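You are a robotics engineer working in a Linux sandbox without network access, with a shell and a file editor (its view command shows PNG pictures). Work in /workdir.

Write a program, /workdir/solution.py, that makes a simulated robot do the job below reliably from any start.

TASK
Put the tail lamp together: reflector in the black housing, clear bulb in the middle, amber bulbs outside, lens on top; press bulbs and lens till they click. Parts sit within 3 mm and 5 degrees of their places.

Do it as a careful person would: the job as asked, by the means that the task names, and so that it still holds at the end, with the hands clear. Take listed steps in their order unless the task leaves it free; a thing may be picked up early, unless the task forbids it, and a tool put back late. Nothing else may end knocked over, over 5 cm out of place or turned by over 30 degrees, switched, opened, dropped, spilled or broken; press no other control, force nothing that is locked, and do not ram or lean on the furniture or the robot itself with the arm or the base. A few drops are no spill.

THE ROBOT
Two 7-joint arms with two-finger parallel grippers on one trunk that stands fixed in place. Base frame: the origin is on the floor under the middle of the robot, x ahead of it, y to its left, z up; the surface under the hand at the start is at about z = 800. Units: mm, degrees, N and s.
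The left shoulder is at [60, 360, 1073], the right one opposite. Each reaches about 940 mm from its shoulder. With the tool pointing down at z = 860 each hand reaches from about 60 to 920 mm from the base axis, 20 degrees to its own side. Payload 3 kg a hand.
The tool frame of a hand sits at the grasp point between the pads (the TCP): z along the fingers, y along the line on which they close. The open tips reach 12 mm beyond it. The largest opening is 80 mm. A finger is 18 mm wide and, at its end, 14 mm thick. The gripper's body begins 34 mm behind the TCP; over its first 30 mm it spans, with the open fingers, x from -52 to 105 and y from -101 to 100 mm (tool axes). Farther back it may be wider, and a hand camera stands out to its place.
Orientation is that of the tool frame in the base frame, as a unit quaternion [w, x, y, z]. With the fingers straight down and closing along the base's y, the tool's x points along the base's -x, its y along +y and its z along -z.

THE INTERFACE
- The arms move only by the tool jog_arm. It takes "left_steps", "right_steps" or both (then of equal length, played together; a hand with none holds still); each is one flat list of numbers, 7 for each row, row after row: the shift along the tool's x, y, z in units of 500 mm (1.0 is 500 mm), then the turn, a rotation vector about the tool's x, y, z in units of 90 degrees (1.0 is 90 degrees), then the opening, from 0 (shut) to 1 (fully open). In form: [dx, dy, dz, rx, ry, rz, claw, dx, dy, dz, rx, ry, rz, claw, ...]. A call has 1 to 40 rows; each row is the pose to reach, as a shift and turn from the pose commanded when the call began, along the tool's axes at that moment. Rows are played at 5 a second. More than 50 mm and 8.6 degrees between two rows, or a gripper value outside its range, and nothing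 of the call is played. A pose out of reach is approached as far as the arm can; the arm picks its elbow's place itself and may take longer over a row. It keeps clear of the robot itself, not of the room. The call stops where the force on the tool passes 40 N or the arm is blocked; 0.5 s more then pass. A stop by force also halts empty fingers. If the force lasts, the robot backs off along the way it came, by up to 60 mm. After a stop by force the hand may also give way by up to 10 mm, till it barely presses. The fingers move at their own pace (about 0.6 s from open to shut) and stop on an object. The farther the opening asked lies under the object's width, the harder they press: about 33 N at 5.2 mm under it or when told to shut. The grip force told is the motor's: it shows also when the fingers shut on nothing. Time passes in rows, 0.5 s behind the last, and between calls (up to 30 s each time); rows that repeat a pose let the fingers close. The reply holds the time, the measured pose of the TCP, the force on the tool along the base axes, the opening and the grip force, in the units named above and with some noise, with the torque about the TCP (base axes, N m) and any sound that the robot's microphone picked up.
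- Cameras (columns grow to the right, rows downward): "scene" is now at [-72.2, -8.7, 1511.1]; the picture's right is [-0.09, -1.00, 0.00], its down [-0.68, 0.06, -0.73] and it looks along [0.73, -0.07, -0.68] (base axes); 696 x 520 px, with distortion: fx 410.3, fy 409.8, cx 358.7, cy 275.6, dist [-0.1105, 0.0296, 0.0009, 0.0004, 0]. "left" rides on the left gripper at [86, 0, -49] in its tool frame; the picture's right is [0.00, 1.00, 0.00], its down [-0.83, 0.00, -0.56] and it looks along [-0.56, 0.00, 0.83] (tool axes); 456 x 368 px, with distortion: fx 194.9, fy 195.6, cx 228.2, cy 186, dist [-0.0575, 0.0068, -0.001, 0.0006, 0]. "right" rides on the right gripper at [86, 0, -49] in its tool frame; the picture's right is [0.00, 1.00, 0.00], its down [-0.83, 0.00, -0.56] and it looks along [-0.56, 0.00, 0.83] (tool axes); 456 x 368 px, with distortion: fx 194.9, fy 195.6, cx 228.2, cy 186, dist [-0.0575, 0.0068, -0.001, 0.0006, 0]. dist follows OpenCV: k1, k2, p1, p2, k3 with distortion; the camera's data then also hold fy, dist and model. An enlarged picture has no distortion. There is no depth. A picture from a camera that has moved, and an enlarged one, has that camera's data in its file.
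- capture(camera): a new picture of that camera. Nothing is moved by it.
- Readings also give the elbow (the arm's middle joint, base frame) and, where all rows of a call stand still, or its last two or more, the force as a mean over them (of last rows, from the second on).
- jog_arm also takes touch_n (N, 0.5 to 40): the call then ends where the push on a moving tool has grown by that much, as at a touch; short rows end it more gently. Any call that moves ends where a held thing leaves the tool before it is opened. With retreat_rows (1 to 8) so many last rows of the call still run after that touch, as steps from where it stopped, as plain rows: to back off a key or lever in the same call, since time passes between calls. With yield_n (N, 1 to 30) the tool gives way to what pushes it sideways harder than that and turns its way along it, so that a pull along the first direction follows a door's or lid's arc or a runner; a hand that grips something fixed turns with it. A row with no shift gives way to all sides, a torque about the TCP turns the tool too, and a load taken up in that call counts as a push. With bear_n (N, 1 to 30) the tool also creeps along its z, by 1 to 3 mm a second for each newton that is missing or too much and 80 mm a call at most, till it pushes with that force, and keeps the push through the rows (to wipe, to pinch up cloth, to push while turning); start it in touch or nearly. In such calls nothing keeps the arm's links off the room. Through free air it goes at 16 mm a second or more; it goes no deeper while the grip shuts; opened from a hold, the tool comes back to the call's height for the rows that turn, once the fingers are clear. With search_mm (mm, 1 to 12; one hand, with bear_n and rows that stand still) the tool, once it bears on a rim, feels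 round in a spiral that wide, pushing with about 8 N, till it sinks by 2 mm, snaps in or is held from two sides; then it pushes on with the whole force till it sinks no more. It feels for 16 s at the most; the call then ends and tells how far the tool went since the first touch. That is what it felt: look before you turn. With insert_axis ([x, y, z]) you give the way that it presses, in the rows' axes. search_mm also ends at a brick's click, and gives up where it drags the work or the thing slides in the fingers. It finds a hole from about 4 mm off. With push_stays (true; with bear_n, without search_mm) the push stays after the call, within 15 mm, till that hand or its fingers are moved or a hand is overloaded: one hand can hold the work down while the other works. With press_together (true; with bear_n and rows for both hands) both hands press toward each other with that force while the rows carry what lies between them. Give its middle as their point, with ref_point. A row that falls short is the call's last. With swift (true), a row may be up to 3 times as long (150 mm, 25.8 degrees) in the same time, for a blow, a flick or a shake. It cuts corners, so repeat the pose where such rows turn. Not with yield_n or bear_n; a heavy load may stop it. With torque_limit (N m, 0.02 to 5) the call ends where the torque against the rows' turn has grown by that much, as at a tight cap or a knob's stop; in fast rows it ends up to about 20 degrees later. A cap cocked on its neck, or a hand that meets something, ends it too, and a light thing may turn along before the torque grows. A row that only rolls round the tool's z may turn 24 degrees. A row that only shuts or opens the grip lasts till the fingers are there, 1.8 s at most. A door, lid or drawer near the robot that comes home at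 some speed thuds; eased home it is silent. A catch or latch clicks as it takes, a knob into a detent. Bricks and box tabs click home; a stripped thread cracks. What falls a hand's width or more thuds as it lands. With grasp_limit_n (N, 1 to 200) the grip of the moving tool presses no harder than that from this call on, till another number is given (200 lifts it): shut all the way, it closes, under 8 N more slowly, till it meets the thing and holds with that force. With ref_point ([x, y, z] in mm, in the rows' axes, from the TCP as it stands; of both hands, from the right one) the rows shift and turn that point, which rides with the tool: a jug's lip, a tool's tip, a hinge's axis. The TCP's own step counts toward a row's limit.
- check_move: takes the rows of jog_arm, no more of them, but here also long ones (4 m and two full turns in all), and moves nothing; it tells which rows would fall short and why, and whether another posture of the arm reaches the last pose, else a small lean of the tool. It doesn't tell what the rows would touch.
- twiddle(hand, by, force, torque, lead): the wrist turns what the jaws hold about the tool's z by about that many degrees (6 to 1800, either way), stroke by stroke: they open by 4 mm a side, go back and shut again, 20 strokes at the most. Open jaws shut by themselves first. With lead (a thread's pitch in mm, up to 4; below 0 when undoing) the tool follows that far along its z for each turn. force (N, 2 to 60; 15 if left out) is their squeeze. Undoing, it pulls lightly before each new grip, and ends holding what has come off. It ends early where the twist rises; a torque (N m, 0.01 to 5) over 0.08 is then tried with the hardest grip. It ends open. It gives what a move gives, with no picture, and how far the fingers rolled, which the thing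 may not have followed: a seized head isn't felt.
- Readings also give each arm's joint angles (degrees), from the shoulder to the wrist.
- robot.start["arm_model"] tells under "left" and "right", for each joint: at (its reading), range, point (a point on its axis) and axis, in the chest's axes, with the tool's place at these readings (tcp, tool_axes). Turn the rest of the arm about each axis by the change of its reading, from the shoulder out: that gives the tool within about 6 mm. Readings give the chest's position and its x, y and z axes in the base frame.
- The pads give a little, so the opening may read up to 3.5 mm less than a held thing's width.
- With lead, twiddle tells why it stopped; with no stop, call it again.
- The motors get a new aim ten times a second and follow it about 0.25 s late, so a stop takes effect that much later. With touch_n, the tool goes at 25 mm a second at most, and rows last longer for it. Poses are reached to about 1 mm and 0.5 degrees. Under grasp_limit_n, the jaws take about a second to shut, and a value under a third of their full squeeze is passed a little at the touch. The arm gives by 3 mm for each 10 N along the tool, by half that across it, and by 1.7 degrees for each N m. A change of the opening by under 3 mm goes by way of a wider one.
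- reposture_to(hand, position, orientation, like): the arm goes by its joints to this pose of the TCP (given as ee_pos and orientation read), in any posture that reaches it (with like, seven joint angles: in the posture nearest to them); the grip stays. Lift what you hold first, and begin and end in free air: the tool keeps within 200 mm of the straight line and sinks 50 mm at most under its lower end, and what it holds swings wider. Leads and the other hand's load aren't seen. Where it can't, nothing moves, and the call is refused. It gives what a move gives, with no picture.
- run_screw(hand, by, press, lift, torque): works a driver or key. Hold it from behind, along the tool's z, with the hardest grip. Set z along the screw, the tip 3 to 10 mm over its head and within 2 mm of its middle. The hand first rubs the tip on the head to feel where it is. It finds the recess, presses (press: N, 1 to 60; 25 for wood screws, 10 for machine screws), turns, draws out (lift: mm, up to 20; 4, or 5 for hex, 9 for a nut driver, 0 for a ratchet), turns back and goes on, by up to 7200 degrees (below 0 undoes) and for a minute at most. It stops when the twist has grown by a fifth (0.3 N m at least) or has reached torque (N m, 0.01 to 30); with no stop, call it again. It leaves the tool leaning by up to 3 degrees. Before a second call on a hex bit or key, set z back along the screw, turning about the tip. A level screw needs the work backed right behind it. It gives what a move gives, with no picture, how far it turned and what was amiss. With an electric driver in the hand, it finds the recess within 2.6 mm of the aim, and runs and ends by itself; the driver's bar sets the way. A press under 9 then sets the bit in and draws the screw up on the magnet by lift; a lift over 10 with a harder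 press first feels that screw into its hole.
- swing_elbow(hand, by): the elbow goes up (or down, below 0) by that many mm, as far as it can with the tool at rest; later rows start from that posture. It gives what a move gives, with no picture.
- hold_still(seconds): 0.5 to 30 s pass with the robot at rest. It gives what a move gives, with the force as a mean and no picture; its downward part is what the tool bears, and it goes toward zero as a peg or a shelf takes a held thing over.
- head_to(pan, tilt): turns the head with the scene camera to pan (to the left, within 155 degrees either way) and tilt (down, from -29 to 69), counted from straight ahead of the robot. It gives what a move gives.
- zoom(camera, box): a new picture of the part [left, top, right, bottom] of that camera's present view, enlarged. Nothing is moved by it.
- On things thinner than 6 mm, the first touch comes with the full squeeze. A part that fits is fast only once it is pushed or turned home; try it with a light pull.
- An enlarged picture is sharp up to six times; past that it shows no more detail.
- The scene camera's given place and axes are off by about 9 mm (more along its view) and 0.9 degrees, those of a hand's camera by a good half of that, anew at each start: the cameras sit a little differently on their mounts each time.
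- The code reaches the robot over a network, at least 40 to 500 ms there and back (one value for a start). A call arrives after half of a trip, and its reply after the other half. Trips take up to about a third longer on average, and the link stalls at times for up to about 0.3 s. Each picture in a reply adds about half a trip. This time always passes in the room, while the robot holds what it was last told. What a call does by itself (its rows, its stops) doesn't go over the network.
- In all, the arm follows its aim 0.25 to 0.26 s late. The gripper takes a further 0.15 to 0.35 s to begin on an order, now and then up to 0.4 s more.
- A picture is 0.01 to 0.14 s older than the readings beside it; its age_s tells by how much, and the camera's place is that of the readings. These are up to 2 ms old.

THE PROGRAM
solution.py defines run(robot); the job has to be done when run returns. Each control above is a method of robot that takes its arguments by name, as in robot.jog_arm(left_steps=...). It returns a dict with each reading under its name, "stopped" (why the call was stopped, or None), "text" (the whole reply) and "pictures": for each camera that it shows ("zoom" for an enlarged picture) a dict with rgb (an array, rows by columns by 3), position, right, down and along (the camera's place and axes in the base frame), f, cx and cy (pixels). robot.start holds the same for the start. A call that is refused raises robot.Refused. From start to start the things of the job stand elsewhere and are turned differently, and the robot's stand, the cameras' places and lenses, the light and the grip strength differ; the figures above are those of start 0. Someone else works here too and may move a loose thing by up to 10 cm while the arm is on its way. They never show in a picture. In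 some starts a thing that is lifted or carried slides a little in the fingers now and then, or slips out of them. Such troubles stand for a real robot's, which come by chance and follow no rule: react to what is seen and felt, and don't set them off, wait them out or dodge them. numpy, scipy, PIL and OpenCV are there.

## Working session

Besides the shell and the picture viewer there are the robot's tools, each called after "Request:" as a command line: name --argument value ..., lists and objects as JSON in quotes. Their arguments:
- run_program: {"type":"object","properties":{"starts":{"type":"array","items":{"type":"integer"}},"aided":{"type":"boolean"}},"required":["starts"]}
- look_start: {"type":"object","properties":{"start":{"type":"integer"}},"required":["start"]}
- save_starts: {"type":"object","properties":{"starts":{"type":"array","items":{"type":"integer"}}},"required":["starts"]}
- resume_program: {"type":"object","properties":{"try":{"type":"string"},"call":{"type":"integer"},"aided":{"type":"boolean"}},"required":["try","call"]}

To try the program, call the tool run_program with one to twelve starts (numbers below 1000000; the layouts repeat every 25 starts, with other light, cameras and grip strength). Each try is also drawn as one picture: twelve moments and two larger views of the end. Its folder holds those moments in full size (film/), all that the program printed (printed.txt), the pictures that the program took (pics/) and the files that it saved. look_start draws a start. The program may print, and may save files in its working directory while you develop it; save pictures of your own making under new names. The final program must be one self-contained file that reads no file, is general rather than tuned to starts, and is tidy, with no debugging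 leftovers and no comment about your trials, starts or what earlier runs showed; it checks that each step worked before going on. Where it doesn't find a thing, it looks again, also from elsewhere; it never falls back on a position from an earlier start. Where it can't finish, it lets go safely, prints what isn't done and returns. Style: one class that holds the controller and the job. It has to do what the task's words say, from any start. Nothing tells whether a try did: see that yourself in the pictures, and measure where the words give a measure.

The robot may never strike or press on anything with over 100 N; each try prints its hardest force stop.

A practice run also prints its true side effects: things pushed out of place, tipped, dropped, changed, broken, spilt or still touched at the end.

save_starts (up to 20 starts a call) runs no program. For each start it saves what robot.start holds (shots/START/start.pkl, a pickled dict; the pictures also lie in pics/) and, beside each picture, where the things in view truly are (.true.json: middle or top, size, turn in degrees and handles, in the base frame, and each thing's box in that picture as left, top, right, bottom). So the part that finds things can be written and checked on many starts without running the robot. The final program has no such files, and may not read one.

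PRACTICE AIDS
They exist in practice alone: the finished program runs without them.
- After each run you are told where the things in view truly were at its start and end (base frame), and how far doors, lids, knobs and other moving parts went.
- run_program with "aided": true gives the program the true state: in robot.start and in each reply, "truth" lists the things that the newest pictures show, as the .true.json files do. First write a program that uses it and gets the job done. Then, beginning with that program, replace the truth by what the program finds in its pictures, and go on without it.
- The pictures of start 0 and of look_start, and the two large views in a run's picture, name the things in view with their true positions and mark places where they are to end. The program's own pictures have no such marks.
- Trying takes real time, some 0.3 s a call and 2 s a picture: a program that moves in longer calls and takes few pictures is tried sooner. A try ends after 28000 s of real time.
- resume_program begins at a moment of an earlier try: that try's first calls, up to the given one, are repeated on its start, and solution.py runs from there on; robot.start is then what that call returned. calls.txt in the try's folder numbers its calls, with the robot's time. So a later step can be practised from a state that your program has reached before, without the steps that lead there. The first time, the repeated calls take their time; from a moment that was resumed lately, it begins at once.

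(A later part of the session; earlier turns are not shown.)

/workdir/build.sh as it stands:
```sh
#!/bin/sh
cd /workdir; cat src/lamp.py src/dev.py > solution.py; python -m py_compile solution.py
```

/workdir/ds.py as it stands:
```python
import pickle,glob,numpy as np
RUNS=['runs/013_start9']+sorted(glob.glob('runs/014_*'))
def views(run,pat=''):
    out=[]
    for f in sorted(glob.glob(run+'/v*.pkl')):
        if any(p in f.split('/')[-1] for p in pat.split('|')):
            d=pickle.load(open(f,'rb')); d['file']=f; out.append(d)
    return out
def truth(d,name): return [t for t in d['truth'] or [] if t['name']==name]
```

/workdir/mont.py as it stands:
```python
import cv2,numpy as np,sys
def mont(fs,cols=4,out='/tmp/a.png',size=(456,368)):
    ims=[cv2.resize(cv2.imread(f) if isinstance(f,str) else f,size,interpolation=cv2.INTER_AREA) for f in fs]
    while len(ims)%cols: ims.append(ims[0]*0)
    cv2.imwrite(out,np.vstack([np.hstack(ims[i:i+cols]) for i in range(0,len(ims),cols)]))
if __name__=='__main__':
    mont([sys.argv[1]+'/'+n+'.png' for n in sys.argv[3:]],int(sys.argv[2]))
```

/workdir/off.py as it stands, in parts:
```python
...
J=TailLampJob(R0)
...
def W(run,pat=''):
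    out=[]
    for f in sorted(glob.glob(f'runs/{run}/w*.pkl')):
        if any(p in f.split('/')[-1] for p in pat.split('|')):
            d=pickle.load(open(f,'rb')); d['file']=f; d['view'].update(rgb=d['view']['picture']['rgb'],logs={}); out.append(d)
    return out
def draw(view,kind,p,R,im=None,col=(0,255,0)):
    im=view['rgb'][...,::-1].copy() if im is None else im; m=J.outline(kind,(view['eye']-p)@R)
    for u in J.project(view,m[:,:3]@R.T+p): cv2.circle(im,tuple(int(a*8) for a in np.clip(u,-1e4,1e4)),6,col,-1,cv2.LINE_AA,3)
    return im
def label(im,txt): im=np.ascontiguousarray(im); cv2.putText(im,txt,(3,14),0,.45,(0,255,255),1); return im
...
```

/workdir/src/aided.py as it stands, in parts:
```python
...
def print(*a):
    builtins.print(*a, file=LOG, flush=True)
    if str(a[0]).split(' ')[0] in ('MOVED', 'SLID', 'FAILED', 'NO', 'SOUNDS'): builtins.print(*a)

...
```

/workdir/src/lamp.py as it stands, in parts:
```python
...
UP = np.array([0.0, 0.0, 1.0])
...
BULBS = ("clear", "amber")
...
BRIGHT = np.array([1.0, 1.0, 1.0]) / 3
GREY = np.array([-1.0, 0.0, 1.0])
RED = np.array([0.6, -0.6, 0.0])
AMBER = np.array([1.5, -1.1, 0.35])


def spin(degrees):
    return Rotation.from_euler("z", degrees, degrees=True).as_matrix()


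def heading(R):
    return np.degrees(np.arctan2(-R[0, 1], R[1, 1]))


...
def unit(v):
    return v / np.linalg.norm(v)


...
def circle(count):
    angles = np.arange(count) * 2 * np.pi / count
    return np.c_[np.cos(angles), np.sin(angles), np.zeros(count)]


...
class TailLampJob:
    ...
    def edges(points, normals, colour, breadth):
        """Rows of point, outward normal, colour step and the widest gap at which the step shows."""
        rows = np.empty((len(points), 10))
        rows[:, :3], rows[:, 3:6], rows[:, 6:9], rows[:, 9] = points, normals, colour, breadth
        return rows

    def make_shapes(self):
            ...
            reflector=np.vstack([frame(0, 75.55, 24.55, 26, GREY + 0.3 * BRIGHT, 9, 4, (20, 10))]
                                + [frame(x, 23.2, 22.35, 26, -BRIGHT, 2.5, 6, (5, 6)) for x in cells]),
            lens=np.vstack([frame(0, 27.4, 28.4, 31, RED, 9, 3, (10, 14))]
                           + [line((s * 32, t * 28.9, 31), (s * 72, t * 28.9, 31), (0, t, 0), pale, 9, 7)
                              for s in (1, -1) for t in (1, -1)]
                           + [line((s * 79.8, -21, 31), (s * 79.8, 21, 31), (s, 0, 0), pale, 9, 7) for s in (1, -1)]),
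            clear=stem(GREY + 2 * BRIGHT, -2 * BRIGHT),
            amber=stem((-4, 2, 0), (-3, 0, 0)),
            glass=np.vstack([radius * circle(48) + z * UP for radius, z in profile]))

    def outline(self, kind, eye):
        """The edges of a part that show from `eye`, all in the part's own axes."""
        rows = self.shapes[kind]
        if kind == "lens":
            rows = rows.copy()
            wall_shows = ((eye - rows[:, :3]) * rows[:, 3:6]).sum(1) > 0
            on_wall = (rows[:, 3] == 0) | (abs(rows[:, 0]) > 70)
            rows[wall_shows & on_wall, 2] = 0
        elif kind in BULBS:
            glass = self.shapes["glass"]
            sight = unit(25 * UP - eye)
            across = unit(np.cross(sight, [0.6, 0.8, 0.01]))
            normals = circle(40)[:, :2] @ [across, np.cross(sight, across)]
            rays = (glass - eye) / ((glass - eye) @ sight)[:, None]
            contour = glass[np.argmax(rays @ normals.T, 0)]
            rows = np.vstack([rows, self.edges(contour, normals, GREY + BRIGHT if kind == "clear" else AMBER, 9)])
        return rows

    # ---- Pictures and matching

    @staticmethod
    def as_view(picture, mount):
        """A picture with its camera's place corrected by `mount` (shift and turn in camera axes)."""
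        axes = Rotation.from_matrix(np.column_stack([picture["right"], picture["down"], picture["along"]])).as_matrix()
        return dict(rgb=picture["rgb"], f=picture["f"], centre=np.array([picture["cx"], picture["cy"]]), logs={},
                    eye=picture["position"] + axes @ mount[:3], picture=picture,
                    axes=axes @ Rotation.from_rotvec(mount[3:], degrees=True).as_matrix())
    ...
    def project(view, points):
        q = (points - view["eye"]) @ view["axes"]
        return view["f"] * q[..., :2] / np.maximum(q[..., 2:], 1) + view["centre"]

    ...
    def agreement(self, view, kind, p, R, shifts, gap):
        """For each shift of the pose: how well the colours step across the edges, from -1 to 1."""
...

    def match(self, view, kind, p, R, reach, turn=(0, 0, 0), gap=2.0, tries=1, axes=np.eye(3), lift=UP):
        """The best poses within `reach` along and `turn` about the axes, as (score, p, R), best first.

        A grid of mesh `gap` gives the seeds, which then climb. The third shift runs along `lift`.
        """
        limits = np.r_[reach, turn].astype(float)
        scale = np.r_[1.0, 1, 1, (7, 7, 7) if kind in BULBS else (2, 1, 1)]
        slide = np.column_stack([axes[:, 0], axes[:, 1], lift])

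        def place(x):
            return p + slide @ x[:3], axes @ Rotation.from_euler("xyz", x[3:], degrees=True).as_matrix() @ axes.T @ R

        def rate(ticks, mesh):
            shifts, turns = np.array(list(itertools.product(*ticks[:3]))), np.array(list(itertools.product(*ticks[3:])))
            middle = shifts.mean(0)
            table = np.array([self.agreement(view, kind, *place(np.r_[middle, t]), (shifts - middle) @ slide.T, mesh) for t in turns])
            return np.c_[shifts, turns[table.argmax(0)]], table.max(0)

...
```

View /tmp/a.png

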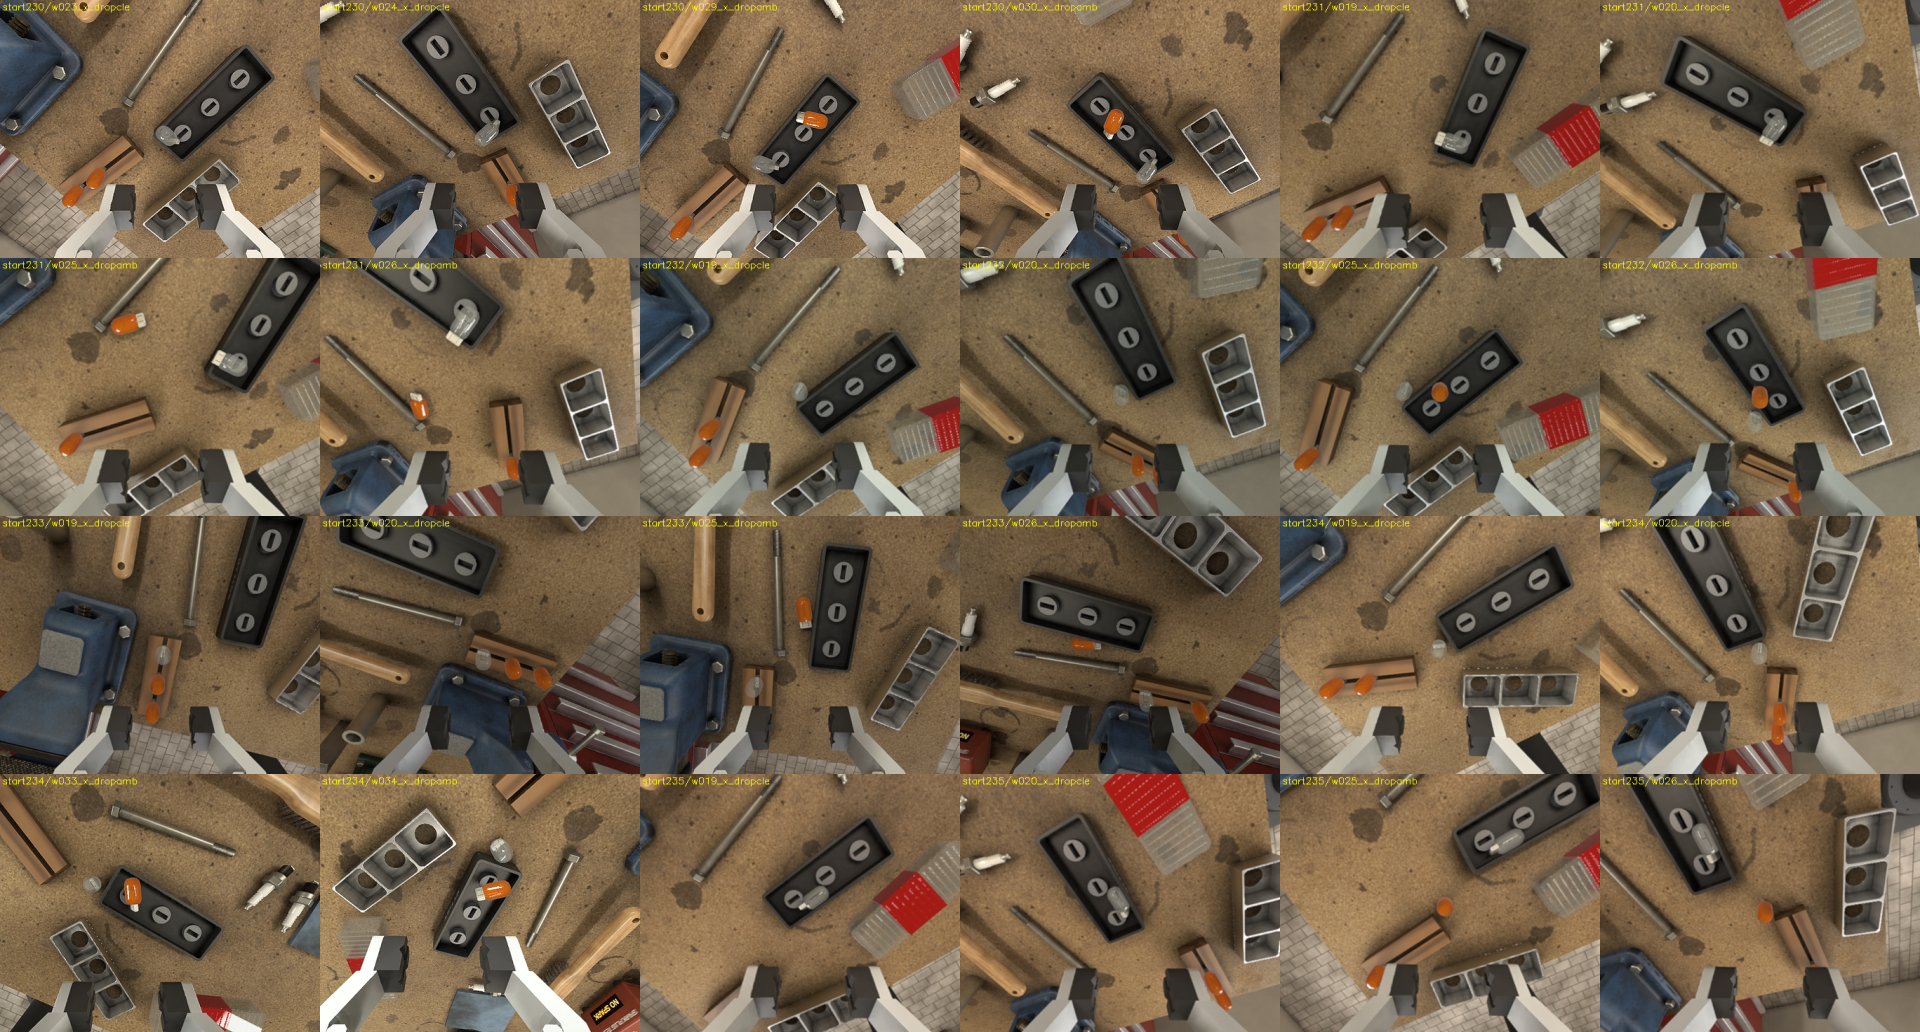

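```bash
cd /workdir && cp src/lamp.py src/lamp_v3.py && python - <<'EOF'
s=open('src/lamp.py').read()
def rep(a,b,n=1):
    global s
    assert s.count(a)==n,(a,s.count(a)); s=s.replace(a,b)
rep('''            glass=np.vstack([radius * circle(48) + z * UP for radius, z in profile]))
''','''            glass=np.vstack([radius * circle(48) + z * UP for radius, z in profile]),
            wedge=np.vstack([6.5 * circle(16) + z * UP for z in (0, 7)]))

    def contour(self, body, eye, colour, count):
        """The edge that a rounded body shows from `eye`."""
        points = self.shapes[body]
        sight = unit(25 * UP - eye)
        across = unit(np.cross(sight, [0.6, 0.8, 0.01]))
        normals = circle(count)[:, :2] @ [across, np.cross(sight, across)]
        rays = (points - eye) / ((points - eye) @ sight)[:, None]
        return self.edges(points[np.argmax(rays @ normals.T, 0)], normals, colour, 9)
''')
a=s.index('        rows = self.shapes[kind]\n        if kind == "lens":'); b=s.index('    # ---- Pictures and matching')
s=s[:a]+'''        if kind in TINT:
            rest = self.shapes[kind] if kind in BULBS else self.contour("wedge", eye, GREY + BRIGHT, 16)
            return np.vstack([rest, self.contour("glass", eye, TINT[kind], 40)])
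        rows = self.shapes[kind]
        if kind == "lens":
            rows = rows.copy()
            wall_shows = ((eye - rows[:, :3]) * rows[:, 3:6]).sum(1) > 0
            on_wall = (rows[:, 3] == 0) | (abs(rows[:, 0]) > 70)
            rows[wall_shows & on_wall, 2] = 0
        return rows

'''+s[b:]
rep('''AMBER = np.array([1.5, -1.1, 0.35])
''','''AMBER = np.array([1.5, -1.1, 0.35])
TINT = dict(clear=GREY + BRIGHT, amber=AMBER, fallen_clear=GREY + BRIGHT, fallen_amber=AMBER)
''')
rep("tries=1, axes=np.eye(3), lift=UP):","tries=1, axes=np.eye(3), lift=UP, also=()):")
rep("The third shift runs along `lift`.\n","The third shift runs along `lift`.\n        Further views of the same thing may be given in `also`.\n")
rep("(7, 7, 7) if kind in BULBS else","(7, 7, 7) if kind in TINT else")
rep('''            table = np.array([self.agreement(view, kind, *place(np.r_[middle, t]), (shifts - middle) @ slide.T, mesh) for t in turns])
''','''            table = np.mean([[self.agreement(v, kind, *place(np.r_[middle, t]), (shifts - middle) @ slide.T, mesh) for t in turns]
                             for v in (view, *also)], 0)
''')
open('src/lamp.py','w').write(s)
EOF
cat > t20.py <<'EOF'
from off import *
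def fallen(views,kind,p,R):
    shape='fallen_'+kind
    seeds=J.match(views[0],shape,p+12*UP,np.eye(3),(135,135,0),(0,110,110),gap=3.5,tries=6)
    out=[]
    for s,q,Q in seeds:
        f=J.match(views[0],shape,q,Q,(8,8,28),(0,45,25),gap=2,axes=spin(heading(Q)),lift=unit(views[0]['eye']-q),also=views[1:])[0]
        out.append((f,s))
    return sorted(out,key=lambda f:-f[0][0])
ims=[]
for r in range(230,236):
    L=W(f'029_start{r}','drop')
    for a,b in zip(L[::2],L[1::2]):
        kind='clear' if 'clear' in a['tag'] else 'amber'
        v=a['view']; c=v['eye']+v['axes']@np.r_[(np.array([228,184])-v['centre'])/v['f'],1]*1; ray=c-v['eye']; p=v['eye']+ray*(800-v['eye'][2])/ray[2]
        t=time.time(); F=fallen([a['view'],b['view']],kind,p,None)
        tr=[(x['centre'],x['tilt']) for x in a['truth'] if kind in x['name']]
        print(r,kind,f'{time.time()-t:.0f}s',tr)
        for (s,q,Q),s0 in F[:3]: print(f'     {s:.2f} ({s0:.2f})',(q+20.5*Q[:,2]).round(),f'tilt {np.degrees(np.arccos(Q[2,2])):.0f}')
        s,q,Q=F[0][0]
        im=draw(v,'fallen_'+kind,q,Q); u=J.project(v,q+20*Q[:,2]).astype(int); x,y=np.clip(u-50,0,[356,268])
        ims.append(label(cv2.resize(im[y:y+100,x:x+100],(250,250)),f'{r} {s:.2f}'))
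mont(ims,6,size=(250,250),out='/tmp/a.png')
EOF
python t20.py
```

```text
230 clear 19s [([756.0, -143.0, 826.0], 52)]
     0.54 (0.41) [ 746. -210.  811.] tilt 11
     0.52 (0.57) [ 755. -144.  828.] tilt 57
     0.52 (0.35) [ 745. -209.  819.] tilt 30
230 amber 18s [([751.0, -231.0, 818.0], 90), ([783.0, 9.0, 830.0], 0)]
     0.66 (0.70) [ 750. -232.  818.] tilt 102
     0.53 (0.56) [ 748. -259.  811.] tilt 10
     0.51 (0.59) [ 747. -260.  820.] tilt 27
230 amber 17s [([751.0, -231.0, 818.0], 90), ([675.0, -590.0, 820.0], 0)]
     0.29 (0.30) [ 679. -585.  816.] tilt 42
     0.24 (0.32) [ 581. -530.  854.] tilt 5
     0.22 (0.50) [ 562. -505.  839.] tilt 75
231 clear 15s [([753.0, -89.0, 827.0], 90)]
     0.61 (0.57) [ 796. -186.  811.] tilt 4
     0.60 (0.60) [ 771. -142.  811.] tilt 5
     0.50 (0.48) [757. -90. 839.] tilt 54
231 amber 13s [([858.0, -14.0, 810.0], 90), ([775.0, 130.0, 830.0], 0)]
     0.56 (0.73) [859. -13. 811.] tilt 94
     0.47 (0.55) [747. -98. 823.] tilt 28
     0.44 (0.45) [745. -95. 811.] tilt 36
231 amber 12s [([858.0, -14.0, 810.0], 90), ([686.0, -383.0, 821.0], 0)]
     0.29 (0.42) [ 556. -337.  816.] tilt 33
     0.28 (0.39) [ 557. -342.  813.] tilt 35
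     0.27 (0.32) [ 582. -278.  828.] tilt 37
232 clear 22s [([764.0, -62.0, 820.0], 0)]
     0.61 (0.43) [ 724. -123.  811.] tilt 7
     0.57 (0.58) [722. -73. 810.] tilt 2
     0.57 (0.60) [765. -62. 820.] tilt 2
232 amber 17s [([736.0, -99.0, 828.0], 0), ([774.0, 99.0, 830.0], 0)]
     0.58 (0.56) [ 724. -121.  811.] tilt 21
     0.56 (0.40) [ 727. -174.  812.] tilt 12
     0.51 (0.59) [722. -74. 821.] tilt 33
232 amber 16s [([736.0, -99.0, 828.0], 0), ([622.0, -362.0, 821.0], 0)]
     0.34 (0.41) [ 472. -316.  777.] tilt 128
     0.28 (0.42) [ 511. -341.  833.] tilt 31
     0.28 (0.39) [ 494. -335.  806.] tilt 35
233 clear 17s [([732.0, 45.0, 830.0], 0)]
     0.62 (0.62) [733.  45. 832.] tilt 1
     0.47 (0.55) [690. 165. 836.] tilt 9
     0.46 (0.65) [733.  44. 836.] tilt 23
233 amber 15s [([776.0, -66.0, 810.0], 90), ([666.0, 99.0, 830.0], 0)]
     0.61 (0.60) [714. -67. 811.] tilt 23
     0.60 (0.61) [777. -65. 811.] tilt 94
     0.53 (0.56) [753. -99. 811.] tilt 16
233 amber 14s [([776.0, -66.0, 810.0], 90), ([10465.0, -279.0, -59980.0], 0)]
     0.33 (0.37) [ 654. -406.  813.] tilt 15
     0.30 (0.37) [ 660. -413.  814.] tilt 32
     0.28 (0.40) [ 661. -415.  801.] tilt 133
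234 clear 15s [([785.0, -1.0, 821.0], 0)]
     0.70 (0.57) [785.  -2. 823.] tilt 0
     0.57 (0.61) [794. -48. 813.] tilt 13
     0.56 (0.58) [792. -98. 813.] tilt 15
234 amber 15s [([799.0, -51.0, 827.0], 90), ([818.0, 142.0, 830.0], 0)]
     0.60 (0.46) [800. -51. 829.] tilt 86
     0.51 (0.44) [ 794. -152.  810.] tilt 31
     0.50 (0.54) [795. -99. 819.] tilt 29
234 amber 13s [([799.0, -51.0, 827.0], 90), ([809.0, 21.0, 821.0], 0)]
     0.61 (0.53) [800. -49. 832.] tilt 95
     0.56 (0.54) [806. -45. 826.] tilt 110
     0.49 (0.58) [805. -46. 829.] tilt 75
235 clear 14s [([715.0, -86.0, 818.0], 90)]
     0.60 (0.43) [ 732. -167.  813.] tilt 23
     0.59 (0.71) [ 731. -115.  813.] tilt 14
     0.54 (0.65) [ 730. -165.  820.] tilt 29
235 amber 16s [([682.0, 14.0, 821.0], 0), ([642.0, 139.0, 830.0], 0)]
     0.56 (0.41) [730. -66. 819.] tilt 38
     0.44 (0.50) [724. -70. 810.] tilt 56
     0.40 (0.39) [716. -84. 818.] tilt 95
235 amber 16s [([682.0, 14.0, 821.0], 0), ([667.0, -352.0, 821.0], 0)]
     0.39 (0.34) [ 623. -198.  833.] tilt 65
     0.32 (0.33) [ 807. -271.  847.] tilt 15
     0.26 (0.32) [ 517. -307.  813.] tilt 8
```

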